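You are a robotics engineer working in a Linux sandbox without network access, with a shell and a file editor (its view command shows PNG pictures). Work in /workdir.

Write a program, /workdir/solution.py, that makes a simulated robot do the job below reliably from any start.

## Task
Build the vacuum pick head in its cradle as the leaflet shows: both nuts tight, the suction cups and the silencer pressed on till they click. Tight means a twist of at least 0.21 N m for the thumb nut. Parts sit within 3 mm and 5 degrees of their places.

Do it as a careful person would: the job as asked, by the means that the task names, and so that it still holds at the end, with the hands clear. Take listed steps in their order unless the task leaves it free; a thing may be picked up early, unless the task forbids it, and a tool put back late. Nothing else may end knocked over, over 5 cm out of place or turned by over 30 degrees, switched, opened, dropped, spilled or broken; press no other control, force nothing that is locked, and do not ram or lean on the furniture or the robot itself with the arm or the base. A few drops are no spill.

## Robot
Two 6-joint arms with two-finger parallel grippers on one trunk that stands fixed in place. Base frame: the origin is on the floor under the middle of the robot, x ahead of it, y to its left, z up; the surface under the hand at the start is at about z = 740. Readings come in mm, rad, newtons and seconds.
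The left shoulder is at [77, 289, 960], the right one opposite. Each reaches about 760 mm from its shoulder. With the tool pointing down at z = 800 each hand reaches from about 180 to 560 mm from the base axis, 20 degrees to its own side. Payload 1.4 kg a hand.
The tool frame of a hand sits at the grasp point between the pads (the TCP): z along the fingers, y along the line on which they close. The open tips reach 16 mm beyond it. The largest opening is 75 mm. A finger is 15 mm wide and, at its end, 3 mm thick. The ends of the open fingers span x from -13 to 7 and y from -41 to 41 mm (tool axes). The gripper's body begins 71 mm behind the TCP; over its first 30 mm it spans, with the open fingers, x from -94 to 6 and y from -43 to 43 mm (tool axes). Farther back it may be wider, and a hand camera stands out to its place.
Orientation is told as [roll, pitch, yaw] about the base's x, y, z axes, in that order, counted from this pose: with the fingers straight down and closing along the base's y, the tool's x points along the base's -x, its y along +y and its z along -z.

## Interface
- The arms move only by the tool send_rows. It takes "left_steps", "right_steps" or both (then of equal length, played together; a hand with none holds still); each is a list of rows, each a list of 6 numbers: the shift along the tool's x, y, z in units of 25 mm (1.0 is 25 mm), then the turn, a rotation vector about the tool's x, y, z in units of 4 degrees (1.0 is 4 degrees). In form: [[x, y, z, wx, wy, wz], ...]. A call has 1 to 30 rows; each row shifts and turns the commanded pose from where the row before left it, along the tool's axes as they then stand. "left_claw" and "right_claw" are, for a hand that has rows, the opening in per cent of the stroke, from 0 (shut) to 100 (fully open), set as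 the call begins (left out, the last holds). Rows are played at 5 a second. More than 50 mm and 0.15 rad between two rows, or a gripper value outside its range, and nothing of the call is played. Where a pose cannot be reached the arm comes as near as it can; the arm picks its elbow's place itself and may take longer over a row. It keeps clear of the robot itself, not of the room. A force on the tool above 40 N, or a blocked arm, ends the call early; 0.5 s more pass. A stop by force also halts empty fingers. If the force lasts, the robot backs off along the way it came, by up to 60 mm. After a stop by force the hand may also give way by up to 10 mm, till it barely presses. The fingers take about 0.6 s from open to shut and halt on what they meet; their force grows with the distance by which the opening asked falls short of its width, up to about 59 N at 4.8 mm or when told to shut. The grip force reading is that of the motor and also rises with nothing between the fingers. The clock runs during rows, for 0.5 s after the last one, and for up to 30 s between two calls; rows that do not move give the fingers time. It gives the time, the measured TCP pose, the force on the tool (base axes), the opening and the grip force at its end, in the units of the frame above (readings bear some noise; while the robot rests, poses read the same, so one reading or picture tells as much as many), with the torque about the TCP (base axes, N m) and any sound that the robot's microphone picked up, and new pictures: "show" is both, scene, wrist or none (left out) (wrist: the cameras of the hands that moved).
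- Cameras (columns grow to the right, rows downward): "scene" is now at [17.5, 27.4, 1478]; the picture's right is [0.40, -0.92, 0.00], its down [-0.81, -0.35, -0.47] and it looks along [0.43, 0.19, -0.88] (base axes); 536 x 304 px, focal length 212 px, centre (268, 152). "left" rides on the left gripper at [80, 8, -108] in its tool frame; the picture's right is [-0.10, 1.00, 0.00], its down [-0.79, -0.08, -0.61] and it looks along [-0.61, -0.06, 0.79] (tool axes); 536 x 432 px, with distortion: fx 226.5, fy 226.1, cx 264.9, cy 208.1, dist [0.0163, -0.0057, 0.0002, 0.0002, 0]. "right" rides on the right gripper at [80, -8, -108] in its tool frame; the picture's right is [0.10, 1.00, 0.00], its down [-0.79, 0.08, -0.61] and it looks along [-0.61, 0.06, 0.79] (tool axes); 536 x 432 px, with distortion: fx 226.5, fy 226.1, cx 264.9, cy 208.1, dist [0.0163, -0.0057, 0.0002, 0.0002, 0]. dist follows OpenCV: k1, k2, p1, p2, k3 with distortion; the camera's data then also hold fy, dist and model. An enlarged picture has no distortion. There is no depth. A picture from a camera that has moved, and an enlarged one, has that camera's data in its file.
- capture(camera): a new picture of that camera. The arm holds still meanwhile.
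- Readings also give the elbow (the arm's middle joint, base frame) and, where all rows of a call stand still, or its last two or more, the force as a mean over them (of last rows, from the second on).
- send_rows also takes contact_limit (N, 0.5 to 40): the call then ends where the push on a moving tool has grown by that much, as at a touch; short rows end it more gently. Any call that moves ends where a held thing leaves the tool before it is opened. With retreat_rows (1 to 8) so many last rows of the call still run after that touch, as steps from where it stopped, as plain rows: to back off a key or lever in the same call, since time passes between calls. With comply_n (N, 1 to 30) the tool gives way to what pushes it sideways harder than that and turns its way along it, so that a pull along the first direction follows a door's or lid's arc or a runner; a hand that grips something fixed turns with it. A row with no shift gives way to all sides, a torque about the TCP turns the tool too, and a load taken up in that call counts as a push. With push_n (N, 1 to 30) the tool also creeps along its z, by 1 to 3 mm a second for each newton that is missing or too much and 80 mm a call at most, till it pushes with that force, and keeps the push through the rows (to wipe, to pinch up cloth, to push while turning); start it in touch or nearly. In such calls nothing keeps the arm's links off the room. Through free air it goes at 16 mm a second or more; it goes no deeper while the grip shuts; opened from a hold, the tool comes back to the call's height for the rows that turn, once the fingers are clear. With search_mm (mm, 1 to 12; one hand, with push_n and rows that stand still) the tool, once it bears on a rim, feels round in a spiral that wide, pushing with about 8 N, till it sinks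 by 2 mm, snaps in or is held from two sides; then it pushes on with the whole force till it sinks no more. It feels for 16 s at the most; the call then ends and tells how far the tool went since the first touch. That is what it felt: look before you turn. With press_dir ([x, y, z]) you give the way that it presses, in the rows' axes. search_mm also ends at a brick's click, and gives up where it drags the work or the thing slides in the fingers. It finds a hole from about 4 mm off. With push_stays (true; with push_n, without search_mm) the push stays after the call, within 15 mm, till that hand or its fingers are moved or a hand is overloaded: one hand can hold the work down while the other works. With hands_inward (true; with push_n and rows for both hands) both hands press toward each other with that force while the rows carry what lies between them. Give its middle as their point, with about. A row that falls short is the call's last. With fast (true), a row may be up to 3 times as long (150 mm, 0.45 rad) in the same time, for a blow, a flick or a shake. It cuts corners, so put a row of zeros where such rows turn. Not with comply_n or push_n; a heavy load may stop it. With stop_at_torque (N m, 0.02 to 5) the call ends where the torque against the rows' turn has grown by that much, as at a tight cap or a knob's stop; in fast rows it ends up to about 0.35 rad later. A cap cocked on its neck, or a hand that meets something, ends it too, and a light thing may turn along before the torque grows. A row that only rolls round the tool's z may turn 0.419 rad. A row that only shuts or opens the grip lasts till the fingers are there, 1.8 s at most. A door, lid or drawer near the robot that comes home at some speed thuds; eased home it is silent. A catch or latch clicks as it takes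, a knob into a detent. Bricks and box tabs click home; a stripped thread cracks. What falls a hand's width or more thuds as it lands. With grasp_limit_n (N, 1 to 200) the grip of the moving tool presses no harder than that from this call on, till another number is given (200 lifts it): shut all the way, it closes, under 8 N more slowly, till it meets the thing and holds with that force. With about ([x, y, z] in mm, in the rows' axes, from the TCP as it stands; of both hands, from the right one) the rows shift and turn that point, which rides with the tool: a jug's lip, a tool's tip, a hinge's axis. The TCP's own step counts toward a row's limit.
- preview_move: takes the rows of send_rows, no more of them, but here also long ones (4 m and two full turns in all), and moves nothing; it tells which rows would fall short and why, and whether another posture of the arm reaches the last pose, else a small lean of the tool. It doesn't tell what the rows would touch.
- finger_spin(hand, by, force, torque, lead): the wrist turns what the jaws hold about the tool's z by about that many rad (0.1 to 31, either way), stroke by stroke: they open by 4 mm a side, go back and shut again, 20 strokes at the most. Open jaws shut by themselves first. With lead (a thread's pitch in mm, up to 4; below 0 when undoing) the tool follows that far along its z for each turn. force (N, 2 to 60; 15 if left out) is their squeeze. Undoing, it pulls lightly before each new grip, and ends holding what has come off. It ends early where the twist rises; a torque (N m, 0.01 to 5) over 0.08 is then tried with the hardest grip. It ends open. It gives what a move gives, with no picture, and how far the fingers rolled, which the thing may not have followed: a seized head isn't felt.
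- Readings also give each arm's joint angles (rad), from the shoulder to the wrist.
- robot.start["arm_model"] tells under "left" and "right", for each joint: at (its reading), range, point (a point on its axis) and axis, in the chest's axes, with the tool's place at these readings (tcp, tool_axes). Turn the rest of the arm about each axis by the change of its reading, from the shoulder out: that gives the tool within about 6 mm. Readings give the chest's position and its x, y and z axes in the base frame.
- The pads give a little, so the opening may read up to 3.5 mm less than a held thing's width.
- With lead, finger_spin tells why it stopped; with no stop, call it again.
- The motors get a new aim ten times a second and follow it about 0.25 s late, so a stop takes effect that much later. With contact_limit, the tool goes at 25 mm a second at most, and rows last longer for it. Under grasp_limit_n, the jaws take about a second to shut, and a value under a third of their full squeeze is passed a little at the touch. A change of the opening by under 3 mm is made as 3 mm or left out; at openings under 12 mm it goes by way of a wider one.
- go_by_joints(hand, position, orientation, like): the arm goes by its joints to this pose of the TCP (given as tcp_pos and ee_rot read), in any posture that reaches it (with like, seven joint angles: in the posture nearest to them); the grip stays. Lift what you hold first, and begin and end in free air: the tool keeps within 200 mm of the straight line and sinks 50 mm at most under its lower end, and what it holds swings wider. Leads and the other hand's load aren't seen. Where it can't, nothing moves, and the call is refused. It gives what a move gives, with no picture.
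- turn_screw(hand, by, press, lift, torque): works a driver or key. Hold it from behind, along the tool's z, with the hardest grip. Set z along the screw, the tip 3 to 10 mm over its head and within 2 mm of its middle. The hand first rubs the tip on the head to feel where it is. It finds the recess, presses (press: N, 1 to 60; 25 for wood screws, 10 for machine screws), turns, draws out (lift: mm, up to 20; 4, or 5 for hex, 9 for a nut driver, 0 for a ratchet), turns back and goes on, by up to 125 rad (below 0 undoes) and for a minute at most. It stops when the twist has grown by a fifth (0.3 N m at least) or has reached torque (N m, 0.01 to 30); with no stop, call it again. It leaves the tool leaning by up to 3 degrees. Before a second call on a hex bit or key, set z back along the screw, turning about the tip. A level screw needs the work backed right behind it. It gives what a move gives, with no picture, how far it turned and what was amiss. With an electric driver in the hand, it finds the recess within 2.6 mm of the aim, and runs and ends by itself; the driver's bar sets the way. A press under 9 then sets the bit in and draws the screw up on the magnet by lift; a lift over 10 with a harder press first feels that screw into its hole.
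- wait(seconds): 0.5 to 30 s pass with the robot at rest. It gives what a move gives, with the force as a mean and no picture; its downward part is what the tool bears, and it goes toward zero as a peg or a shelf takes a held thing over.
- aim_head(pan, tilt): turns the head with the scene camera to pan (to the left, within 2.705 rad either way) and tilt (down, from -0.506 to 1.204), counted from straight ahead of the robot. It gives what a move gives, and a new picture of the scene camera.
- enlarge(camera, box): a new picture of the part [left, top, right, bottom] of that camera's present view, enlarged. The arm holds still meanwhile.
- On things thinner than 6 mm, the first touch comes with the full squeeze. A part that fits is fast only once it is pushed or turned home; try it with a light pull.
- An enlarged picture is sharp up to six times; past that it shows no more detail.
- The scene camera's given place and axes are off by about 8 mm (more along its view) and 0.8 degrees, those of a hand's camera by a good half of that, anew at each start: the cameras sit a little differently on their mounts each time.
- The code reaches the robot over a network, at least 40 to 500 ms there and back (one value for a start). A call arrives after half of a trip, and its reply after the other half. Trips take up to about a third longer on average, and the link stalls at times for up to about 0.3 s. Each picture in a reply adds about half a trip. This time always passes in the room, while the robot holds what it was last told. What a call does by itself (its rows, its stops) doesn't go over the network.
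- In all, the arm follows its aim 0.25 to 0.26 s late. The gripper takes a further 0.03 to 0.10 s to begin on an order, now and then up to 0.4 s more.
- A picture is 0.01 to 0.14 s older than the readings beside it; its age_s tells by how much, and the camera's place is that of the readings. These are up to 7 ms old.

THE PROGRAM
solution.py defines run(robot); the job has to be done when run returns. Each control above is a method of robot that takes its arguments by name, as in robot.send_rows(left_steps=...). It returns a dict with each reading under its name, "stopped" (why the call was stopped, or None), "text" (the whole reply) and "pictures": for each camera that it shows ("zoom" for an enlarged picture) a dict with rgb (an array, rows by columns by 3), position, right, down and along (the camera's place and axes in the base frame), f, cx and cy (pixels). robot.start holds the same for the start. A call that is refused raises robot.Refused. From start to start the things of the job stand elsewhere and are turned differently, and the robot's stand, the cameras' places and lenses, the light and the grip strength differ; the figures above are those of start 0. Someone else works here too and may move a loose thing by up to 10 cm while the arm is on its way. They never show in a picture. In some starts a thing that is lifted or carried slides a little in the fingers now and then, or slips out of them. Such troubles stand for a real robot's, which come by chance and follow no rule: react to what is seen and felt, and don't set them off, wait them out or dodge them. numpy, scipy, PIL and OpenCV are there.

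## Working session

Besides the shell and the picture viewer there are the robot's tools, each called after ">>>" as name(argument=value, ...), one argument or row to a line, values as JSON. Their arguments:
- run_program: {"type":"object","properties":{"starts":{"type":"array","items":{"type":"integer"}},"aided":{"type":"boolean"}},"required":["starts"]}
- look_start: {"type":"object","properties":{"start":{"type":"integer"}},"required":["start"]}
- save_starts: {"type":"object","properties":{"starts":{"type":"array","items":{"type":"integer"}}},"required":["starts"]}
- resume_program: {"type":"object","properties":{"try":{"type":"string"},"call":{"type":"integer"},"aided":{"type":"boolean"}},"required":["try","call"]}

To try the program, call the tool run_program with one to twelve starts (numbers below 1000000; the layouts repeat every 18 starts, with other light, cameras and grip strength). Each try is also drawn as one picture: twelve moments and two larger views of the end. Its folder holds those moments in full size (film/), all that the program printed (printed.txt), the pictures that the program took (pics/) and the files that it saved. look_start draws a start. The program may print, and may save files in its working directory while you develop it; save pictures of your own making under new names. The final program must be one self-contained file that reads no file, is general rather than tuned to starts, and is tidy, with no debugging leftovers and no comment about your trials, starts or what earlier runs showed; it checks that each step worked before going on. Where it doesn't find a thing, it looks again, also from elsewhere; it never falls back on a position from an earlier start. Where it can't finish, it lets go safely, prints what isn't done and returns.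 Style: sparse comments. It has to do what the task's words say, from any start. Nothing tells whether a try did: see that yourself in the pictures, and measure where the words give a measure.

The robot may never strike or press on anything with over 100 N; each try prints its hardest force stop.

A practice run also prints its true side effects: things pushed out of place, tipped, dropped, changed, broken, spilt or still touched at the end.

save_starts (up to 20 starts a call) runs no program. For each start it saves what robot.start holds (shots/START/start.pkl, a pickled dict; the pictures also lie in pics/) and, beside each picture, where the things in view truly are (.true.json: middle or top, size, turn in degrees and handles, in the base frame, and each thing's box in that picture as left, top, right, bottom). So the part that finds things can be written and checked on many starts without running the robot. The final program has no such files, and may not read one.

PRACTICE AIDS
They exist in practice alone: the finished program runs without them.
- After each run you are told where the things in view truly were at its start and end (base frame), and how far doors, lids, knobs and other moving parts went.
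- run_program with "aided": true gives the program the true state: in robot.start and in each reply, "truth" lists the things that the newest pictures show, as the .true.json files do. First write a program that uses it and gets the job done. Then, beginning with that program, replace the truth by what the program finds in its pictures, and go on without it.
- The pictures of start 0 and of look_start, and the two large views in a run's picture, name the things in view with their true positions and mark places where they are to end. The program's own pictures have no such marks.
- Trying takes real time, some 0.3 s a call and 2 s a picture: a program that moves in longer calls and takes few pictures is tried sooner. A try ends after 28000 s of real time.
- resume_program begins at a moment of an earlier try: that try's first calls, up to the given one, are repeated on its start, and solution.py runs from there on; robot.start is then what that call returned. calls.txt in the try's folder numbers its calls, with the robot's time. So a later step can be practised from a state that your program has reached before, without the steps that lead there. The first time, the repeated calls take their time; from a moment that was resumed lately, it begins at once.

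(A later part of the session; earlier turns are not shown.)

```bash
cd /workdir && cat src/e_arm.py src/f_bench.py
```

```text
# ---------------------------------------------------------------- arms

STROKE = 75.0


class Failed(Exception):
    pass


def hand_parts(p, R, gap):
    fingers = [Thing("finger", p + R[:, 1] * s * gap / 2, R * [1, s, 1]) for s in (1, -1)]
    return fingers + [Thing("palm", p, R)]


def skin(shape, steps):
    """Points on a shape's surface, with a spacing for each solid."""
    points = [shape.corners]
    for v, step in zip(shape.solids, steps):
        for a, b, c in v[ConvexHull(v).simplices]:
            n = int(max(norm(b - a), norm(c - a), norm(c - b)) / step * 1.5) + 1
            w = lattice(range(n + 1), range(n + 1)) / n
            P = a + w[w.sum(1) <= 1] @ [b - a, c - a]
            points.append(P[np.unique((P / step).round(), axis=0, return_index=True)[1]])
    return np.vstack(points)


FINGER_SKIN = skin(SHAPES["finger"], (4, 7, 14))
BODY_SKIN = np.vstack([skin(SHAPES["palm"], (20, 40)), skin(SHAPES["camera"], (9, 12))])


def hand_skin(gap):
    finger = FINGER_SKIN + EY * gap / 2
    return np.vstack([finger, finger * [1, -1, 1], BODY_SKIN])


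class Arm:
    """One arm: its readings, its command, and a learnt model of where the hand truly is."""
    LAG = np.array([2.5, 11, 6, 6, 3.5, 4]) * 1e-3
    STIFFNESS = np.array([80, 80, 80, 10, 10, 10]) * 1e3

    def __init__(self, robot, side):
        self.robot, self.side = robot, side
        self.kin = Kinematics(side, robot.start["arm_model"][side]["range"])
        self.samples, self.weights = [], None
        self.held, self.grip, self.way, self.load = None, None, None, 0.0
        self.heard, self.stopped, self.nudged, self.adrift = "", None, False, False
        self.other = None
        self.read(robot.start)
        self.command, self.sag = self.reading, np.zeros(6)
        view = View(robot.start["pictures"][side])
        self.lens = view
        self.mount = (view.p - self.reading[0]) @ self.reading[1], self.reading[1].T @ view.R

    def read(self, reply):
        side = self.side
        self.reading = (np.array(reply[side + "_tcp_pos"], float),
                        Rotation.from_euler("xyz", reply[side + "_ee_rot"]).as_matrix() @ DOWNWARD)
        self.q = self.kin.joints(*self.reading)
        self.gap = reply[side + "_finger_gap"]
        self.force, self.twist = np.array(reply[side + "_force"], float), reply[side + "_moment"][2]
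        self.heard += str(reply.get("heard") or "")

    def jacobian(self, q):
        p, R = self.kin.pose(q)
        moved, turned_ = self.kin.pose((q[:, None] + 1e-4 * np.eye(6)).reshape(-1, 6))
        spin = turn_of(turned_ @ np.repeat(R, 6, 0).transpose(0, 2, 1))
        return np.c_[moved - np.repeat(p, 6, 0), spin].reshape(-1, 6, 6).transpose(0, 2, 1) * 1e4

    def features(self, q):
        """How joint offsets and offsets of the hand and of the map would displace the hand, each by its spread."""
        (p, R), J = self.kin.pose(q), self.jacobian(q)
        F = np.zeros((len(q), 6, 19))
        F[:, :, :6] = J * 2.5 * DEG
        F[:, :3, 6:9], F[:, 3:, 9:12] = 8 * R, 1.5 * DEG * R
        F[:, :3, 12:15] = np.diag([10, 10, 8])
        F[:, :3, 15:18] = 6 * about(UP, -q[:, 0] * self.kin.mirror[1])
        F[:, :, 18] = J[:, :, 1] * norm(flat(p - self.kin.base))[:, None] / 400 * DEG
        return F

    def kernel(self, a, b):
        near = np.exp(-0.5 * (norm(a[:, None] - b) / 0.35) ** 2) + 0.3 * np.exp(-norm(a[:, None] - b) / 0.12)
        local = np.diag([1.2, 1.2, 1.2, 0.35 * DEG, 0.35 * DEG, 0.35 * DEG]) ** 2
        return self.features(a).reshape(-1, 19) @ self.features(b).reshape(-1, 19).T + np.kron(near, local)

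    def learn(self, palm, doubt):
        """Takes in where the hand was seen to be at the present reading."""
        error = np.r_[palm.p - self.reading[0], turn_of(palm.R @ self.reading[1].T)]
        self.samples = [s for s in self.samples if norm(s[0] - self.q) > 0.12][-40:] + [(self.q, error, doubt)]
        q, errors, doubts = (np.array(a) for a in zip(*self.samples))
        doubts[:-1] += np.diag([0.8] * 3 + [0.3 * DEG] * 3) ** 2
        self.weights = q, np.linalg.solve(self.kernel(q, q) + block_diag(*doubts), errors.ravel())
        self.carry()

    def error(self, q):
        if self.weights is None:
            return np.zeros(q.shape)
        return (self.kernel(q.reshape(-1, 6), self.weights[0]) @ self.weights[1]).reshape(q.shape)

    def pose(self, q=None):
        q = self.q if q is None else q
        (p, R), e = self.kin.pose(q), self.error(q)
        return p + e[..., :3], turn(e[..., 3:]) @ R

    def solve(self, p, R):
        """The joint readings at which the hand truly has this pose."""
        q = self.kin.joints(p, R)
        for _ in range(4 if q.size < 150 else 2):
            e = self.error(q)
            q = self.kin.joints(p - e[..., :3], turn(-e[..., 3:]) @ R)
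        return q

    @property
    def aim(self):
        return self.kin.joints(*self.command) - self.sag - self.strain(self.q, self.load * UP)[0]

    def rows(self, postures):
        rows = []
        for p, R in zip(*self.kin.pose(postures + self.sag + self.strain(postures, self.load * UP))):
            p0, R0 = self.command
            rows.append(np.r_[(p - p0) @ R0 / 25, turn_of(R0.T @ R) / (4 * DEG)].round(6).tolist())
            self.command = p, R
        return rows

    def lengths(self, way):
        """The steps between these postures, in rows."""
        p, R = self.kin.pose(way)
        return np.maximum(norm(np.diff(p, axis=0)) / 46, norm(turn_of(R[1:] @ R[:-1].transpose(0, 2, 1))) / 0.14)

    def paced(self, postures, speed=1.0):
        """Postures, one for each row, along the way from the command through these; it eases in and out."""
        way = np.vstack([np.linspace(a, b, 24) for a, b in chain([self.aim, *postures])])
        length = np.r_[0, np.cumsum(self.lengths(way) / speed + 1e-9)]
        for n in range(1, 400):
            k = np.arange(n)
            pace = np.minimum(1, 0.25 + 0.35 * np.minimum(k, n - 1 - k))
            if pace.sum() >= length[-1]:
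                break
        return list(np.stack([np.interp(np.cumsum(pace) / pace.sum() * length[-1], length, j) for j in way.T], 1))

    def take(self, reply):
        self.read(reply)
        self.stopped = reply["stopped"] or "would meet" in reply["text"] and "it would meet the robot"
        if self.stopped:
            self.other.read(reply)
            for arm in (self, self.other):
                arm.command, arm.adrift = arm.reading, True
        self.carry()
        return reply

    def reset(self, q):
        """A stop leaves the command of both arms only roughly known; a move by the joints sets it anew."""
        p, R = self.kin.pose(q)
        with suppress(self.robot.Refused):
            reply = self.robot.go_by_joints(hand=self.side, position=p.tolist(), like=np.insert(q, 2, 0).tolist(),
                                            orientation=Rotation.from_matrix(R @ DOWNWARD).as_euler("xyz").tolist())
            self.command, self.sag, self.adrift = (p, R), np.zeros(6), False
            self.take(reply)
            self.play([q])

    def carry(self):
        if self.held is not None:
            p, R = self.pose()
            self.held.p, self.held.R = p + R @ self.grip[0], R @ self.grip[1]

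    def hold(self, thing):
        p, R = self.pose()
        self.held, self.grip = thing, ((thing.p - p) @ R, R.T @ thing.R)

    def play(self, postures, gap=None, **options):
        if gap is not None:
            options[self.side + "_claw"] = float(np.clip(100 * gap / STROKE, 0, 100))
        way, self.nudged = np.array([self.aim, *postures]), False
        pieces = 1 + (self.lengths(way) / (3.1 if options.get("fast") else 1.04)).astype(int)
        postures = np.vstack([np.linspace(a, b, n + 1)[1:] for (a, b), n in zip(chain(way), pieces)])
        for k in range(0, len(postures), 30):
            before = self.command
            try:
                reply = self.take(self.robot.send_rows(**{self.side + "_steps": self.rows(postures[k:k + 30])}, **options))
            except self.robot.Refused as refusal:
                self.command = before
                raise Failed(f"a move was refused: {refusal}")
            if self.held is not None and self.gap < 3:
                raise Failed(f"the {self.held.kind} slipped out of the fingers")
            if self.stopped:
                break

    def lead(self, step):
        """How far the command has to be ahead for the joints to make this step against their friction."""
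        return self.LAG * np.clip(step / 0.002, -1, 1)

    def glide(self, postures, gap=None, **options):
        """A move through free air; what the arm falls short by beyond its friction is sag, and is made up for from then on."""
        before = self.q if len(postures) < 4 else postures[-4]
        gain = 0.6 if norm(postures[-1] - self.q) > 0.3 else 0.25
        self.play(postures, gap, **options)
        if self.stopped:
            raise Failed(f"the {self.side} arm was stopped: {self.stopped}")
        lead, moved = self.aim - self.q, self.q - before
        friction = np.where(np.abs(moved) > 0.003, lead + gain * (self.lead(moved) - lead), lead)
        self.sag = np.clip(self.sag + lead - np.clip(friction, -1.4 * self.LAG, 1.4 * self.LAG), -0.04, 0.04)

    def line(self, p, R, pace):
        """Postures for a short way to this pose, pace mm a row; going down, it lines up first."""
        p0, R0 = self.pose()
        w = turn_of(R @ R0.T)
        n = int(np.ceil(max(norm(p - p0), 150 * norm(w)) / pace + 1e-6))
        f = np.r_[np.arange(1, n), [n - 0.25] * (n > 1), n][:, None] / n
        early = np.minimum(1, 2 * f) if p[2] < p0[2] else f
        q = self.solve(p0 + (f * UP + early * (1 - UP)) * (p - p0), turn(early * w) @ R0)
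        return self.leading(q.clip(self.kin.low, self.kin.high))

    def leading(self, q):
        lead, postures = np.clip(self.aim - self.q, -self.LAG, self.LAG), []
        for a, b in chain([self.q, *q]):
            lead = np.clip(lead + 2 * self.lead(b - a), -self.LAG, self.LAG)
            postures.append(b + lead)
        return postures

    def reach(self, p, R, tolerance=1.0, lever=25.0, pace=8.0, tries=5, slack=1.0):
        """Goes straight to a pose and nudges the hand till the readings agree; the height counts less by slack."""
        goal = self.solve(p, R)
        if self.kin.margin(goal) < -0.01:
            raise Failed(f"out of the {self.side} arm's reach")
        J = self.jacobian(goal[None])[0] * np.array([1, 1, 1 / slack, lever, lever, lever])[:, None]
        if norm(J @ (goal - self.q)) > 3 or norm(self.pose()[0] - p) > 5:
            self.glide(self.line(p, R, pace))
        aim = self.q
        for n in range(tries):
            miss = J @ (goal - self.q)
            if norm(miss) < tolerance:
                break
            step = np.linalg.solve(J.T @ J + 25 ** 2 * np.eye(6), J.T @ miss)
            aim = aim + step * (0.7 if n else 1)
            self.play([aim + self.lead(step), aim])
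            self.nudged = True

    def fingers(self, gap, force=200):
        rest = self.aim if self.nudged else self.q
        self.play([rest] * (2 if gap else 3 if force > 60 else 6), gap, grasp_limit_n=force)

    def relax(self):
        if np.abs(self.aim - self.q).max() > 0.015:
            self.play(self.paced([self.q], 0.6))

    def strain(self, q, force):
        """How far the command has to lie from these postures for the tool to press with this force."""
        return (force[..., None] * self.jacobian(np.atleast_2d(q))[:, :3]).sum(1) / self.STIFFNESS

    def limbs(self):
        q1, q2, q3, q4 = self.q[:4]
        out = about(UP, -q1) @ EX * self.kin.mirror
        p, parts = self.kin.base + self.kin.SHOULDER * out + self.error(self.q)[:3], []
        for kind, length, a in (("limb", self.kin.UPPER, q2), ("limb", self.kin.FORE, q2 + q3 + self.kin.KINK),
                                ("wrist", self.kin.LINK, q2 + q3 + q4)):
            way = np.sin(a) * out + np.cos(a) * UP
            parts.append(Thing(kind, p, swing(UP, way)))
            p = p + length * way
        return parts + [Thing("camera", *self.pose())]

    def view(self, picture):
        return self.anchored(View(picture), *self.pose())

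    def anchored(self, view, p, R):
        view.p, view.R = p + R @ self.mount[0], R @ self.mount[1]
        return view

    def picture(self):
        return self.view(self.robot.capture(camera=self.side)["pictures"][self.side])

    def close_up(self, P, margin):
        """An enlarged picture of these points."""
        frame = framing(self.anchored(self.lens, *self.pose()), P, margin)
        return self.view(self.robot.enlarge(camera=self.side, box=frame)["pictures"]["zoom"])


def framing(view, P, margin):
    X = (np.reshape(P, (-1, 3)) - view.p) @ view.R
    uv = view.centre + view.f * np.vstack([(X[:, :2] + m) / np.maximum(X[:, 2:], 20) for m in (margin, -margin)])
    half = view.size * np.clip((np.ptp(uv, axis=0) / view.size).max(), 1 / 6, 0.9) / 2
    middle = np.clip((uv.min(0) + uv.max(0)) / 2, half, view.size - half)
    return [int(v) for v in np.r_[middle - half, middle + half]]


# ---------------------------------------------------------------- the bench: map, looking and moving

class Bench:
    def __init__(self, robot):
        self.robot = robot
        self.arms = self.left, self.right = Arm(robot, "left"), Arm(robot, "right")
        self.left.other, self.right.other = self.right, self.left
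        self.things = [Thing("stand", [0, 0, 0])]
        self.built = []
        self.head = self.last = self.origin = None
        self.chance = np.random.default_rng(0)

    def all(self, *kinds):
        return [t for t in self.things if t.kind in kinds]

    def blockers(self):
        things = [t for t in self.things if t.kind != "mat"]
        return things + [part for a in self.arms for part in hand_parts(*a.pose(), a.gap)]

    def distance(self, P, ignore=(), limit=30.0):
        """Distance of points from everything on the bench, up to a limit."""
        d = np.minimum(P[:, 2] - TABLE, limit)
        for t in self.things:
            if t in ignore:
                continue
            corners = t.corners
            i = np.flatnonzero(P[:, 2] < corners[:, 2].max() + limit)
            i = i[((P[i] > corners.min(0) - limit) & (P[i] < corners.max(0) + limit)).all(1)]
            if len(i):
                d[i] = np.minimum(d[i], t.shape.distance(t.local(P[i])))
            if t.kind == "stand":
                d = np.minimum(d, np.maximum(P[:, 0] - corners[:, 0].max(), P[:, 2] - corners[:, 2].min()))
            if t.kind == "basket":
                d = np.minimum(d, P[:, 1] - corners[:, 1].min() - 10)   # the wall runs along its far side
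        return d

    def clearance(self, points, p, R, ignore=(), limit=30.0):
        """For each pose, the least distance of these points of the tool frame."""
        parts = np.array_split(np.arange(len(p)), len(p) // 100 + 1)
        return np.concatenate([self.distance((points @ R[i].transpose(0, 2, 1) + p[i, None]).reshape(-1, 3), ignore, limit)
                               .reshape(len(i), len(points)).min(1) for i in parts])

    def raised(self, arm, q, height, draw):
        """A posture with the hand lifted toward this height as far as the joints allow, drawn in if it is far out."""
        p, R = arm.kin.pose(q)
        inward = unit(flat(arm.kin.base - p)) * (norm(flat(p - arm.kin.base)) > 400) + EX * (p[0] < 290)
        share, draws = lattice([1, 0.7, 0.4], [draw, draw + 0.4, draw + 1]).T[:, :, None]
        options = arm.kin.joints(p + max(height - p[2], 0) * share * (UP + draws * inward), R)
        return next(iter(options[arm.kin.margin(options) > 0.03]), q - np.eye(6)[1] * np.clip((height - p[2]) / 400, 0, 0.3))

    def route(self, arm, goal, gap):
        """Postures that lead to the goal well clear of everything."""
        points = hand_skin(max(gap or 0, arm.gap))
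        if arm.held is not None:
            points = np.vstack([points, skin(arm.held.shape, (10,)) @ arm.grip[1].T + arm.grip[0]])
        p, R = arm.pose(np.array([arm.q, goal]))
        room = self.clearance(points, p, R, [arm.held])
        best = -12, None
        for height, draw in [(0, 0)] + [(h, d) for h in (820, 850, 880, 915, 950) for d in (0, 0.6)]:
            a, b = (self.raised(arm, q, height, draw) for q in (arm.q, goal))
            vias = [a, self.raised(arm, (a + b) / 2, height, 0), b, goal]
            at, turned_ = arm.pose(np.vstack([np.linspace(a, b, 3 + int(norm(b - a) / 0.05)) for a, b in chain([arm.q] + vias)]))
            need = np.minimum(22, (room - 1 + 0.3 * norm(at[:, None] - p)).min(1))
            spare = (self.clearance(points, at, turned_, [arm.held]) - need).min()
            if spare > best[0]:
                best = spare, vias
            if spare >= 0:
                break
        if best[1] is None:
            raise Failed(f"no clear way for the {arm.side} arm")
        return best[1]

    def travel(self, arm, goal, gap=None, speed=1.0):
        if arm.kin.margin(goal) < -0.01:
            raise Failed(f"out of the {arm.side} arm's reach")
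        arm.glide(arm.paced(self.route(arm, goal, gap), speed), gap)

    def together(self, goals):
        ways = [arm.paced([goal]) for arm, goal in zip(self.arms, goals)]
        n = max(map(len, ways))
        ways = [way + way[-1:] * (n - len(way)) for way in ways]
        for k in range(0, n, 30):
            reply = self.robot.send_rows(**{a.side + "_steps": a.rows(way[k:k + 30]) for a, way in zip(self.arms, ways)})
            for arm in self.arms:
                arm.take(reply)
            if reply["stopped"]:
                raise Failed(reply["stopped"])

    def calibrate(self, arm):
        """Finds the camera's place on the hand from the open fingertips."""
        p, R = arm.pose()
        fingers = hand_parts(p, R, arm.gap)[:2]
        view = arm.close_up([f.world([0, 0, 6]) for f in fingers], 20)
        mount = Freedom([view], p, [6, 6, 6, 0.006, 0.006, 0.009], view.R)
        snap(view, fingers, [], mount, [16, 16, 20, 0, 0, 0], 1.3)
        if refine([view], fingers, [], [mount], 1.5, 5) < 0.6:
            raise Failed(f"the {arm.side} fingers were not seen")
        arm.mount = (view.p - p) @ R, R.T @ view.R

    def locate(self, arm):
        """Finds where the hand truly is by fitting the map to its camera's picture."""
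        view = arm.picture()
        palm = Thing("palm", *arm.pose())
        step = max((view.p[2] - MAT) / 75, 1.5)
        best = 0.0, palm, None
        for wide in range(0 if arm.samples else 2, 9):
            p, R = palm.p + (wide > 2) * self.chance.normal(0, [12, 12, 5]), palm.R
            arm.anchored(view, p, R)
            hand = hand_parts(p, R, arm.gap) + ([arm.held.copy()] if arm.held is not None else [])
            blockers = hand + self.all("stand", "basket")
            marks = [t.copy() for t in self.things if t not in blockers and t is not arm.held
                     and (t.kind not in SMALL or view.shows(t.p, -40))]
            compact = [t for t in marks if t.kind != "leaflet"]
            shift, twist = [(4, 0.025), (8, 0.05), (15, 0.1)][min(wide, 2)]
            free = Freedom([view] + hand, p, [shift] * 3 + [twist] * 3)
            if wide > 1:
                snap(view, compact, blockers, free, [0, 0, 0, 0.17, 0.17, 0.14], step * 1.3)
            if wide:
                snap(view, compact, blockers, free, [14, 14, 8, 0, 0, 0.04], step * 0.8)
            refine([view], compact, blockers, [free], step * 2.2, 5)
            slack = [Freedom([t], t.p, [4, 4, 2, 0.02, 0.01, 0.02] if t.kind == "leaflet" else [1, 1, 0.4, 0.002, 0.002, 0.004])
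                     for t in marks if not any(t.p @ t.p == b.p @ b.p for b in self.built)]
            refine([view], marks, blockers, [free] + slack, step * 1.4, 4)
            seen = np.minimum([t.seen for t in marks], 80)
            score = seen @ [t.match for t in marks] / (seen.sum() + 10)
            if score > best[0]:
                best = score, hand[2], free.doubt
            if best[0] > (0.7 if arm.samples and wide > 1 else 0.8):
                break
        if best[0] > (0.62 if arm.samples else 0.68):
            arm.learn(*best[1:])
            self.all("stand")[0].p = flat(np.mean([error[:3] for a in self.arms for _, error, _ in a.samples], 0))
        view.score = best[0]
        return arm.anchored(view, *arm.pose())

    def from_above(self, P, margin):
        """An enlarged picture of these points by the scene camera."""
        view = View(self.robot.enlarge(camera="scene", box=framing(self.head, P, margin))["pictures"]["zoom"])
        view.p, view.R, view.screens = self.head.p, self.head.R, self.left.limbs() + self.right.limbs()
        return view

    def parked(self, arm):
        return np.array([-0.25 if arm is self.left else 0.05, -0.1, 1.5, 0.5, np.pi / 2, 0])

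    def park(self, arm):
        if norm(arm.q - self.parked(arm)) > 0.2:
            self.travel(arm, self.parked(arm))
        if arm.adrift:
            arm.reset(self.parked(arm))

    def use(self, arm):
        """Gets the other arm out of the way, and this one its bearings."""
        self.park(arm.other)
        if arm.adrift:
            self.park(arm)
        anchor = self.all("cradle", "rack")[-(arm is self.right)].p
        for back in (0, 60, -60):
            if not arm.samples:
                p = np.array([np.clip(anchor[0] - 100, 300, 380) - back / 2, anchor[1] + 50 + back, 930])
                self.travel(arm, arm.kin.joints(p, about(EY, -0.1) @ DOWNWARD))
                self.locate(arm)
        if not arm.samples:
            raise Failed(f"the {arm.side} hand did not find its bearings")
```

```bash
cd /workdir && cat src/h_hand.py src/g_find.py
```

```text
# ---------------------------------------------------------------- handling parts

# the pinch's height on the part and depth along the fingers, the part's width there, the squeeze (N)
GRIPS = {"bar": (18, 8, 30, 200), "manifold": (14, 8, 44, 200), "plate": (4.5, 12.5, 44, 200),
         "filter": (7.7, 13.9, 14, 15), "stem": (30, 8, 10, 200), "cartridge": (32, 10, 12, 40),
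         "nut": (11, 11, 30, 200), "silencer": (16, 8, 16, 45), "cup": (17, 8, 20, 32)}
# for grips across a part: the pinch's height, and the lean (degrees) from which the part rights itself
CROSSWISE = {"filter": (5, 22), "stem": (31, 3), "cartridge": (31, 4), "nut": (9.5, 20), "silencer": (15, 14), "cup": (15, 14)}
# for grips at the root of a lying part: the pitch from which they are used, the pinch's height and the width there
ROOTS = {"stem": (105, 8, 14), "cartridge": (70, 11, 18)}
WEIGHTS = {"bar": 3.0, "manifold": 3.5, "plate": 1.5}
ANY_PITCH = [None, 0] + [s * a for a in (10, 20, 30, 40, 44, 48, 52, 56, 62, 75, 90, 102, 112, 120, 126, 131, 136) for s in (1, -1)]


class Grip:
    """A way to hold a part: by its sides, the fingers pitched (degrees) against its axis, or without a pitch by its ends."""

    def __init__(self, kind, pitch):
        height, self.depth, self.width, self.force = GRIPS[kind]
        self.pitch, lean = pitch, 0
        if pitch is None:
            self.width, self.depth, self.force = SHAPES[kind].hi[2], 11.5, 15
            height = self.width / 2
            self.taking = self.leaving = about(EX, np.pi / 2) @ about(EY, np.pi / 2) @ DOWNWARD
        else:
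            if abs(pitch) > 35:
                height, lean = CROSSWISE[kind]
                if kind in ROOTS and abs(pitch) > ROOTS[kind][0]:
                    height, self.width = ROOTS[kind][1:]
                bite = min(5.5, 0.43 * self.width)
                self.depth = 16 - (bite - 5.6 * abs(np.cos(pitch * DEG))) / abs(np.sin(pitch * DEG))
            self.taking, self.leaving = (about(EY, -a * DEG) @ DOWNWARD for a in (pitch, pitch - np.sign(pitch) * lean))
        self.point = height * UP
        # pitched back, the camera looks along the part and judges its height badly
        self.cost = 3 if pitch is None else -0.08 * pitch * (-35 < pitch < 0 and kind in SMALL)
        self.gap = self.width + 10 if abs(pitch or 0) > 70 else max(self.width, 2 * SHAPES[kind].hi[1] * (kind != "bar")) + 14

    def follow(self, Q):
        """Takes in how the part is truly turned in the hand."""
        self.taking, self.leaving = Q.T, Q.T @ self.taking.T @ self.leaving


class Handling(Stock):
    caution = 0.5
    tried, shunned = (), ()   # poses of the hand that were used for the present part, and those that led to a mishap

    def stances(self, arm, thing, grip, leaving=False, ignore=None, barely=False):
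        """Costs and poses of the hand for all the sides from which it could take the thing, or leave it here."""
        step = 180 if thing.kind in LONG else 10 if thing.upright else 5
        azimuths = heading(thing.R[2]) * (thing.kind in SMALL) + np.arange(0, 360, step) * DEG
        R = thing.R @ about(UP, azimuths) @ (grip.leaving if leaving else grip.taking)
        p = thing.world(grip.point) - grip.depth * R[:, :, 2] + 2 * leaving * UP
        cost = np.full(len(p), np.inf)
        i = np.flatnonzero((R[:, 2, 2] < -0.45) & (np.abs(R[:, 2, 1]) < 0.4) & (norm(flat(p - arm.kin.base)) < 720))
        if len(i):
            q = arm.solve(p[i], R[i])
            above = q + arm.kin.joints(p[i] + self.lift(thing) * UP, R[i]) - arm.kin.joints(p[i], R[i])
            margin = arm.kin.margin(np.array([q, above]), 0.2 + 0.4 * max(self.caution, 0) * (not barely)).min(0)
            effort = (12 * np.maximum(0.25 - margin, 0) + 0.25 * q[:, 5] ** 2 + 0.5 * (q[:, 4] - np.pi / 2) ** 2
                      + 4 * np.abs(R[i, 2, 1]) + 8 * (1 + R[i, 2, 2]))
            cost[i] = np.where(margin < 0.04 * (not barely), np.inf, effort)
        i = np.flatnonzero(np.isfinite(cost))
        if len(i):
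            points = hand_skin(grip.width + 9 if leaving else grip.gap)
            need = np.clip(0.06 * norm((points - grip.depth * UP)[:, ::2]), 1.2, 8)
            P = points @ R[i].transpose(0, 2, 1) + p[i, None]
            P[:, points[:, 2] > 6, 2] += 3.5 * (not thing.upright)   # beside a lying part the fingertips may rest on the mat
            d = self.distance(P.reshape(-1, 3), [thing, ignore, arm.held], 20)
            room = (d.reshape(len(i), -1) / need).min(1)
            cost[i] += np.where(room < (-1 if barely else self.caution), np.inf, 0.8 * np.maximum(2.5 - room, 0) ** 2)
        i = np.flatnonzero(np.isfinite(cost))
        if len(i) and thing.kind in SMALL:
            eyes = np.repeat(p[i] + 45 * UP + R[i] @ arm.mount[0], 6, 0)
            P = np.tile(thing.middle + np.kron([[1], [-1]], [20 * EX, 12 * EY, 0.4 * thing.height * thing.axis]), (len(i), 1))
            screens = [t for t in self.things if t.kind == "stand" or not leaving and t is not thing and norm(t.p - thing.p) < 200]
            cost[i] += 12 * np.any([t.shape.hides(t.local(P), t.local(eyes)) for t in screens], 0).reshape(-1, 6).mean(1)
            for p0, R0 in self.shunned:
                cost[i] += 6 * np.exp(-(norm(p[i] - p0) / 25) ** 2 - (norm(turn_of(R[i] @ R0.T)) / 0.5) ** 2)
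        return cost, p, R

    def stance(self, *arguments):
        cost, p, R = self.stances(*arguments)
        k = cost.argmin()
        return cost[k], p[k], R[k]

    def transfer(self, thing, goals, pitches):
        """The cheapest (cost, arm, grip, goal) to bring a thing to one of the goals."""
        best = np.inf, None, None, None
        takes = [(self.stance(arm, thing, grip)[0] + grip.cost, arm, grip)
                 for arm in self.arms for grip in (Grip(thing.kind, pitch) for pitch in pitches)]
        for cost, arm, grip in sorted(takes, key=lambda take: take[0]):
            for goal in goals:
                if cost + 0.5 < best[0]:
                    total = cost + self.stance(arm, goal, grip, True, thing)[0]
                    if total < best[0]:
                        best = total, arm, grip, goal
        return best

    def lift(self, thing):
        return 55 if thing.kind in LONG else 35

    def look(self, arm, thing):
        """Fits a thing on the bench to a close picture, and tells whether it is there."""
        if thing.kind in LONG:
            view = arm.picture()
            for tilt, reach in ((0.004, 6), (0.04, 15)):
                free = Freedom([thing], thing.middle, [4, 4, reach / 3, tilt, tilt, 0.03], thing.R)
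                snap(view, [thing], self.blockers(), free, [reach, reach, 0, 0, 0, reach / 200], 1.5)
                if refine([view], [thing], self.blockers(), [free], 4, 6) > 0.66:
                    return True
            return False
        searches = [(0, 3)] + [([r, r, 0, 0, 0, 0.15 * (not thing.upright)], 1.5) for r in (4, 11)]
        best = best_fit(arm.close_up(thing.corners, 12), thing, self.blockers(),
                        lambda t: loose(t, rise=1.0 if t.kind == "stem" else 2.0), searches)
        if best.match > 0.6:
            thing.p, thing.R, thing.match = best.p, best.R, best.match
        return best.match > 0.6

    def slip(self, arm, thing, share=1.0):
        p, R = arm.pose()
        roll = 0.03 if thing.kind == "cup" else 0.01
        return Freedom([thing], p + 10 * R[:, 2], share * np.array([1.5, 0.5, 1.5, roll, 0.08, 0.01]), R)

    def inspect(self, arm):
        """Fits the held thing to a close picture."""
        thing = arm.held
        view = arm.picture() if thing.kind in LONG else arm.close_up(thing.corners, 8)
        self.refit(arm, view)
        arm.hold(thing)
        arm.way.follow(arm.grip[1])

    def refit(self, arm, view):
        """Follows a thing that has slid or turned in the fingers."""
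        thing, blockers = arm.held, hand_parts(*arm.pose(), arm.gap) + self.built
        if thing.kind in LONG:
            searches = [(0, 2.5), ([7, 0, 7, 0, 0.15, 0], 1.5)]
        else:
            searches = [(0, 1.2), (0, 2.5), ([5, 0, 0, 0, 0, 0], 1.2), ([7, 0, 7, 0.12, 0.45, 0], 1.5)]
        best = best_fit(view, thing, blockers, lambda t: self.slip(arm, t), searches[:1])
        if best.match < (0.72 if thing.kind in LONG else 0.96):
            other = best_fit(view, thing, blockers, lambda t: self.slip(arm, t), searches)
            if other.match > max(best.match + (0.15 if thing.kind in LONG else 0.02), 0.66):
                best = other
        thing.p, thing.R, thing.match = best.p, best.R, best.match

    def aim(self, arm, thing, grip, p, R):
        """Corrects the hand's pose for a grip by a look at the thing."""
        before = thing.copy()
        if not self.look(arm, thing):
            raise Failed(f"the {thing.kind} is not where it was")
        Q = thing.R @ before.R.T if thing.kind in LONG else swing(before.axis, thing.axis)
        if abs(before.axis[2]) < 0.2:
            Q = about(UP, heading(thing.axis) - heading(before.axis))
        return thing.world(grip.point) + Q @ (p - before.world(grip.point)), Q @ R

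    def pick(self, arm, thing, grip):
        self.use(arm)
        self.last, lift = thing, self.lift(thing)
        _, p, R = self.stance(arm, thing, grip)
        self.tried += ((p, R),)
        self.travel(arm, arm.solve(p + (lift + 10) * UP, R), grip.gap)
        self.locate(arm)
        p, R = self.aim(arm, thing, grip, p, R)
        arm.reach(p + (min(thing.corners[:, 2].max() - p[2], 12) + 21) * UP, R, 2.0, slack=3)
        if thing.kind == "filter" and thing.upright:
            arm.reach(p + 4 * UP, R, tries=0)
            with suppress(Failed):
                p, R = self.aim(arm, thing, grip, p, R)
        self.origin = thing.copy(), p, R
        arm.reach(p, R, 0.9 if thing.kind == "filter" else 1.2, 100 if thing.kind in LONG else 25, tries=4)
        arm.fingers(0, grip.force)
        widths = [grip.width] + [GRIPS[thing.kind][2], 2 * thing.shape.hi[1]] * (not thing.upright and grip.pitch is not None)
        if not min(widths) - 4.5 < arm.gap < max(widths) + 3:
            raise Failed(f"the {thing.kind} was missed")
        p, R = arm.pose()
        arm.hold(thing)
        offset, Q = arm.grip
        side = Q[:, 1] if thing.kind in LONG else Q[:, 2] if grip.pitch is None else unit(EY - Q[:, 2] * Q[1, 2])
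        centred = swing(side * np.sign(side[1]), EY) @ Q
        arm.grip = (offset + Q @ grip.point) * [1, 0, 1] - centred @ grip.point, centred
        arm.load, arm.way = WEIGHTS.get(thing.kind, 0.0), grip
        arm.glide(arm.line(p + lift * UP, R, 10))
        self.inspect(arm)

    def hand_for(self, arm, goal, R=None):
        """The hand's pose near orientation R that gives the held thing this pose."""
        offset, Q = arm.grip
        R = arm.pose()[1] if R is None else R
        if goal.kind in LONG:
            R = max((goal.R @ about(UP, a) @ Q.T for a in (0, np.pi)), key=lambda S: (S * R).sum())
        else:
            R = swing(R @ Q[:, 2], goal.axis) @ R
        return goal.p - R @ offset, R

    def delivery(self, arm, goal):
        """How the hand is best turned to leave the held thing at the goal."""
        cost, p, R = self.stance(arm, goal, arm.way, True, None, True)
        if cost == np.inf:
            raise Failed(f"the {goal.kind} sits askew in the fingers")
        self.tried += ((p, R),)
        return R

    def release(self, arm, rise=30, gap=None):
        arm.held, arm.load = None, 0.0
        arm.relax()
        arm.fingers(max(gap or 0, arm.gap + 11))
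        p, R = arm.pose()
        arm.glide(arm.line(p + rise * UP, R, 10))

    def free_spots(self, arms):
        """Places on the mat with room around them, the handiest for these arms first."""
        P = lattice(np.arange(230, 520, 12.0), np.arange(-300, 600, 12.0), [MAT + 5])
        room = np.min([t.shape.distance(t.local(P)) for t in self.things if t.kind != "mat"], 0)
        far = np.max([norm(flat(P - arm.kin.base)) for arm in arms], 0)
        merit = np.minimum(room, 90) - 0.25 * np.maximum(far - 430, 0)
        usable, spots = (room > 26) & (far < 580) & (ground(P, self.things, -28) > TABLE), []
        for k in np.argsort(-merit):
            if usable[k] and all(norm(P[k] - spot) > 50 for spot in spots):
                spots.append(P[k] - 5 * UP)
        return spots[:14]

    def lying(self, kind, spots, count):
        return [posed(kind, spot + SHAPES[kind].hi[1] * UP, about(UP, a) @ EX)
                for spot in spots for a in np.arange(count) * 2 * np.pi / count]

    def put_down(self, arm, place):
        thing, grip = arm.held, arm.way
        R = self.delivery(arm, place)
        pose = place.copy()
        pose.move(0, swing(place.axis, R @ grip.taking[2]), place.middle)
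        pose.p[2] += place.corners[:, 2].min() - pose.corners[:, 2].min()
        p, R = self.hand_for(arm, pose, R)
        self.travel(arm, arm.solve(p + self.lift(thing) * UP, R), speed=0.7)
        self.locate(arm)
        self.inspect(arm)
        p, R = self.hand_for(arm, pose, R)
        arm.reach(p + 5 * UP, R, 2.5, tries=2)
        arm.play(arm.line(p - 1.5 * UP, R, 3))
        self.release(arm, 35)
        thing.p, thing.R = place.p, place.R
        if not self.look(arm, thing):
            raise Failed(f"the {thing.kind} did not stay as it was put down")

    def put_back(self, arm):
        """Puts the held thing where it came from or on a free spot, lying if it cannot be stood up."""
        kind, (origin, p, R) = arm.held.kind, self.origin
        spots = self.free_spots([arm])[:8] if kind in SMALL else []
        places = [origin] + [Thing(kind, spot) for spot in spots] + self.lying(kind, spots[:3], 4)
        costs = [self.stance(arm, t, arm.way, True)[0] + 20 * (not t.upright) for t in places]
        if min(costs) < np.inf:
            return self.put_down(arm, places[np.argmin(costs)])
        self.travel(arm, arm.solve(p + self.lift(origin) * UP, R), speed=0.7)
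        arm.play(arm.line(p + UP, R, 5))
        self.release(arm)

    def direct(self, thing, goal):
        """The best way to take an upright thing straight to its goal, with the fingers as steep as the goal allows."""
        steep = 10 if thing.kind in ("filter", "nut") else 20
        if thing.kind in LONG or all(self.stance(arm, goal, Grip(goal.kind, pitch), True)[0] > 6
                                     for arm in self.arms for pitch in (0, steep)):
            steep = 30
        return self.transfer(thing, [goal], range(-steep, steep + 1, 10))

    def next_move(self, thing, goal):
        """A move that brings a part nearer to standing where a hand can take it to its goal."""
        kind, shared = thing.kind, self.free_spots(self.arms)
        spots = shared + [spot for arm in self.arms for spot in self.free_spots([arm])[:6]]
        standing = [Thing(kind, spot) for spot in spots]
        handy = list(islice((t for t in standing if self.direct(t, goal)[0] < np.inf), 8))
        if thing.upright:
            return self.transfer(thing, handy, ANY_PITCH)
        if kind == "filter":
            either = min(thing, posed(kind, thing.middle, -thing.axis), key=lambda t: self.transfer(t, handy, ANY_PITCH)[0])
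            thing.p, thing.R = either.p, either.R
        raisable = (t for t in self.lying(kind, spots[::-1], 12) if self.transfer(t, standing, (-44, -48, -52, 56, 62))[0] < 12)
        central = self.lying(kind, [spot for spot in shared[:3] if norm(spot - thing.middle) > 120], 6)
        for places in (handy, standing, islice(raisable, 16), central):
            plan = self.transfer(thing, list(places), ANY_PITCH)
            if plan[1]:
                break
        return plan

    def fetch(self, goal):
        """Ends with a part for this goal upright in a hand, and returns that arm."""
        self.caution = 0.5
        for _ in range(7):
            if not self.spare(goal.kind):
                self.search(goal.kind)
            parts = sorted(self.spare(goal.kind), key=lambda t: (not t.upright, norm(t.p - goal.p)))
            for thing in parts:
                _, arm, grip, _ = self.direct(thing, goal) if thing.upright else (None,) * 4
                if arm:
                    self.pick(arm, thing, grip)
                    return arm
            for thing in parts if goal.kind in SMALL else []:
                _, arm, grip, place = self.next_move(thing, goal)
                if arm:
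                    self.pick(arm, thing, grip)
                    self.put_down(arm, place)
                    break
            else:
                if self.caution < 0:
                    break
                self.caution = 0.1 if self.caution > 0.1 else -0.8
        self.last = parts[0]
        raise Failed(f"the {goal.kind} cannot be taken from where it is")


# ---------------------------------------------------------------- taking stock

HEAD_POSES = (0.0, 1.1), (0.15, 1.02), (-0.1, 1.17), (0.05, 1.1)


class Stock(Bench):
    AREA = (np.array([130.0, -430.0]), np.array([790.0, 720.0]))

    def spare(self, kind):
        return [t for t in self.all(kind) if t not in self.built]

    def missing(self, kind):
        return SMALL.get(kind, 1) - len(self.all(kind))

    def scenery(self):
        return self.blockers() + self.all("mat")

    def overview(self):
        """The whole bench from above."""
        tiles = [self.from_above(P + lattice([-95, 95], [-185, 185], [0]), 4) for P in lattice([285, 480, 675], [-225, 145, 515], [MAT])]
        return stitch(self.head, tiles, (170, -560), (900, 760))

    def gather(self, view, area, kinds, trust=True):
        """Puts the missing parts that show clearly on the map, and returns the doubtful ones."""
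        doubtful = []
        for group in ([k for k in kinds if k in HUES], [k for k in kinds if k not in HUES]):
            found = [f for k in group if self.missing(k) for f in find_small(view, k, self.scenery(), area, self.missing(k))]
            for score, thing in distinct(view, found):
                if trust and thing.upright and score > 0.38 and self.missing(thing.kind):
                    self.things.append(thing)
                elif score > 0.12:
                    doubtful.append(thing)
        return doubtful

    def examine(self, arm, guesses, done):
        """Takes a close look at the guesses in view, and returns the others."""
        rest = []
        for guess in guesses:
            view = arm.anchored(arm.lens, *arm.pose())
            sight = unit(view.p - guess.middle)
            P = guess.middle + 25 * sight + lattice([-12, 0, 12], [-12, 0, 12], [0])
            known = [t for t in done if t.kind == guess.kind] + self.all(*SMALL)
            if len(unhidden(view, P, self.blockers())) < 8 or view.scale(guess.p) < 0.6:
                rest.append(guess)
            elif self.missing(guess.kind) and all(norm(np.cross(t.middle - guess.middle, sight)) > 11 for t in known):
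                done.append(guess)
                score, thing = identify(arm.close_up(guess.middle, 42), guess, self.scenery())
                self.things += [thing] * bool(score > 0.22)
        return rest

    def lookouts(self, P):
        """Postures (arm, joints) from which a hand's camera overlooks the bench, and which of the points each one shows."""
        x, y, yaw, pitch = lattice(range(250, 560, 60), range(-330, 600, 75), np.arange(-2, 3) * 0.8, [0, 0.25, 0.5]).T
        p, postures, shown = np.c_[x, y, 0 * x + 905], [], []
        for arm in self.arms:
            R = about(UP, heading(p - arm.kin.base) + yaw) @ about(EY, -pitch) @ DOWNWARD
            q = arm.kin.joints(p, R)
            i = np.flatnonzero((arm.kin.margin(q) > 0.22) & (np.abs(q[:, 0] - 0.25) < 0.8))
            for k in i[self.clearance(BODY_SKIN, p[i], R[i]) > 25]:
                view = arm.anchored(arm.lens, p[k], R[k])
                clear = np.isin(np.arange(len(P)), unhidden(view, P, self.all("stand", "basket", "cradle", "manifold")))
                postures.append((arm, q[k]))
                shown.append(clear & view.shows(P, 25) & (view.project(P)[:, 1] < 170) & (norm(P - view.p) < 340))
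        return postures, np.array(shown)

    def scan(self, arm, q, wanted, guesses):
        self.use(arm)
        self.travel(arm, arm.solve(*arm.kin.pose(q)), STROKE)
        self.locate(arm)
        done = []
        guesses = self.examine(arm, guesses, done)
        for left in (148, 0, 296):
            if wanted():
                view = arm.view(self.robot.enlarge(camera=arm.side, box=[left, 0, left + 240, 194])["pictures"]["zoom"])
                P = view.at_height(lattice(*zip((0, 0), view.size)), MAT)[:, :2].clip(*self.AREA)
                self.examine(arm, self.gather(view, (P.min(0), P.max(0)), wanted(), False)[:4], done)
        return guesses

    def seek(self, wanted, guesses, near=None, looks=14):
        """Scans the likeliest parts of the bench with the hands' cameras, as long as any kind of part is wanted."""
        if not wanted():
            return
        P = lattice(*[np.arange(a, b, 20) for a, b in zip(*self.AREA)], [MAT + 15])
        odds = np.where(ground(P, self.things, 55) > TABLE, 1, 0.15) * np.where(P[:, 1] < self.built[0].p[1], 1, 0.4)
        odds[unhidden(self.head, P - 12 * EX, self.all("stand"))] /= 4
        for weight, p in [(15 * 0.7 ** k, t.middle) for k, t in enumerate(guesses)] + [(10, near)] * (near is not None):
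            odds += weight * np.exp(-(norm(flat(P - p)) / 30) ** 2)
        postures, shown = self.lookouts(P)
        fresh = self.chance.uniform(0.85, 1, len(postures)) / [1 + 0.2 * q[5] ** 2 + (q[0] - 0.2) ** 2 for _, q in postures]
        for _ in range(looks):
            k = (shown @ odds * fresh).argmax()
            try:
                guesses = self.scan(*postures[k], wanted, guesses)
                odds[shown[k]] = np.minimum(odds[shown[k]] * 0.1, 0.6)
            except Failed as trouble:
                print(trouble)
            fresh *= [0.3 if norm(q - postures[k][1]) < 0.6 and arm is postures[k][0] else 1 for arm, q in postures]
            if not wanted():
                break

    def search(self, kind, near=None):
        """Finds a part anew: from above first, then with the hands' cameras."""
        view, count = self.review(), self.missing(kind)
        if kind in SMALL:
            self.seek(lambda: [kind] * (self.missing(kind) == count), self.gather(view, self.AREA, [kind], False), near)
        for pan, tilt in HEAD_POSES[1:] if kind in LONG else ():
            thing = find_long(view, straight_edges(view), kind, self.things)
            if thing is not None:
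                self.things.append(thing)
                break
            view = self.turn_head(pan, tilt)
        if not self.spare(kind):
            raise Failed(f"no {kind} was found")

    def turn_head(self, pan, tilt):
        """Looks from elsewhere, and ties the new view to the map."""
        self.head = View(self.robot.aim_head(pan=pan, tilt=tilt)["pictures"]["scene"])
        view, marks = self.overview(), self.all("mat", "rack", *LONG)
        if marks:
            free = Freedom([view, self.head], marks[0].p, [20, 20, 20, 0.02, 0.02, 0.02])
            snap(view, marks, self.all("stand"), free, [36, 36, 0, 0, 0, 0.03], 4)
            refine([view], marks, self.all("stand"), [free], 8, 8)
        return view

    def review(self):
        """A new overview; if the cradle has been moved, the map follows it with what is built."""
        for arm in self.arms:
            self.park(arm)
        view, cradle = self.overview(), self.built[0]
        if fit_of(view, cradle, self.built) < 0.3:
            found = find_long(view, straight_edges(view), "cradle", [t for t in self.things if t not in self.built])
            if found is not None:
                way = found.R[:, 0] * np.sign(found.R[:, 0] @ cradle.R[:, 0])
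                move = (view.at_height(view.project(found.p), cradle.p[2]) - cradle.p,
                        about(UP, heading(way) - heading(cradle.R[:, 0])), cradle.p)
                for thing in self.built:
                    thing.move(*move)
        return view

    def survey(self):
        self.together([self.parked(arm) for arm in self.arms])
        for arm in self.arms:
            self.calibrate(arm)
        for pan, tilt in HEAD_POSES:
            view = self.turn_head(pan, tilt)
            self.things = find_fixtures(view, self.head)
            if not any(map(self.missing, LONG + ("mat", "leaflet"))):
                break
        if self.missing("cradle"):
            raise Failed("the cradle was not found")
        self.built = self.all("cradle")
        self.seek(lambda: list(filter(self.missing, SMALL)), self.gather(view, self.AREA, SMALL), looks=6)
```

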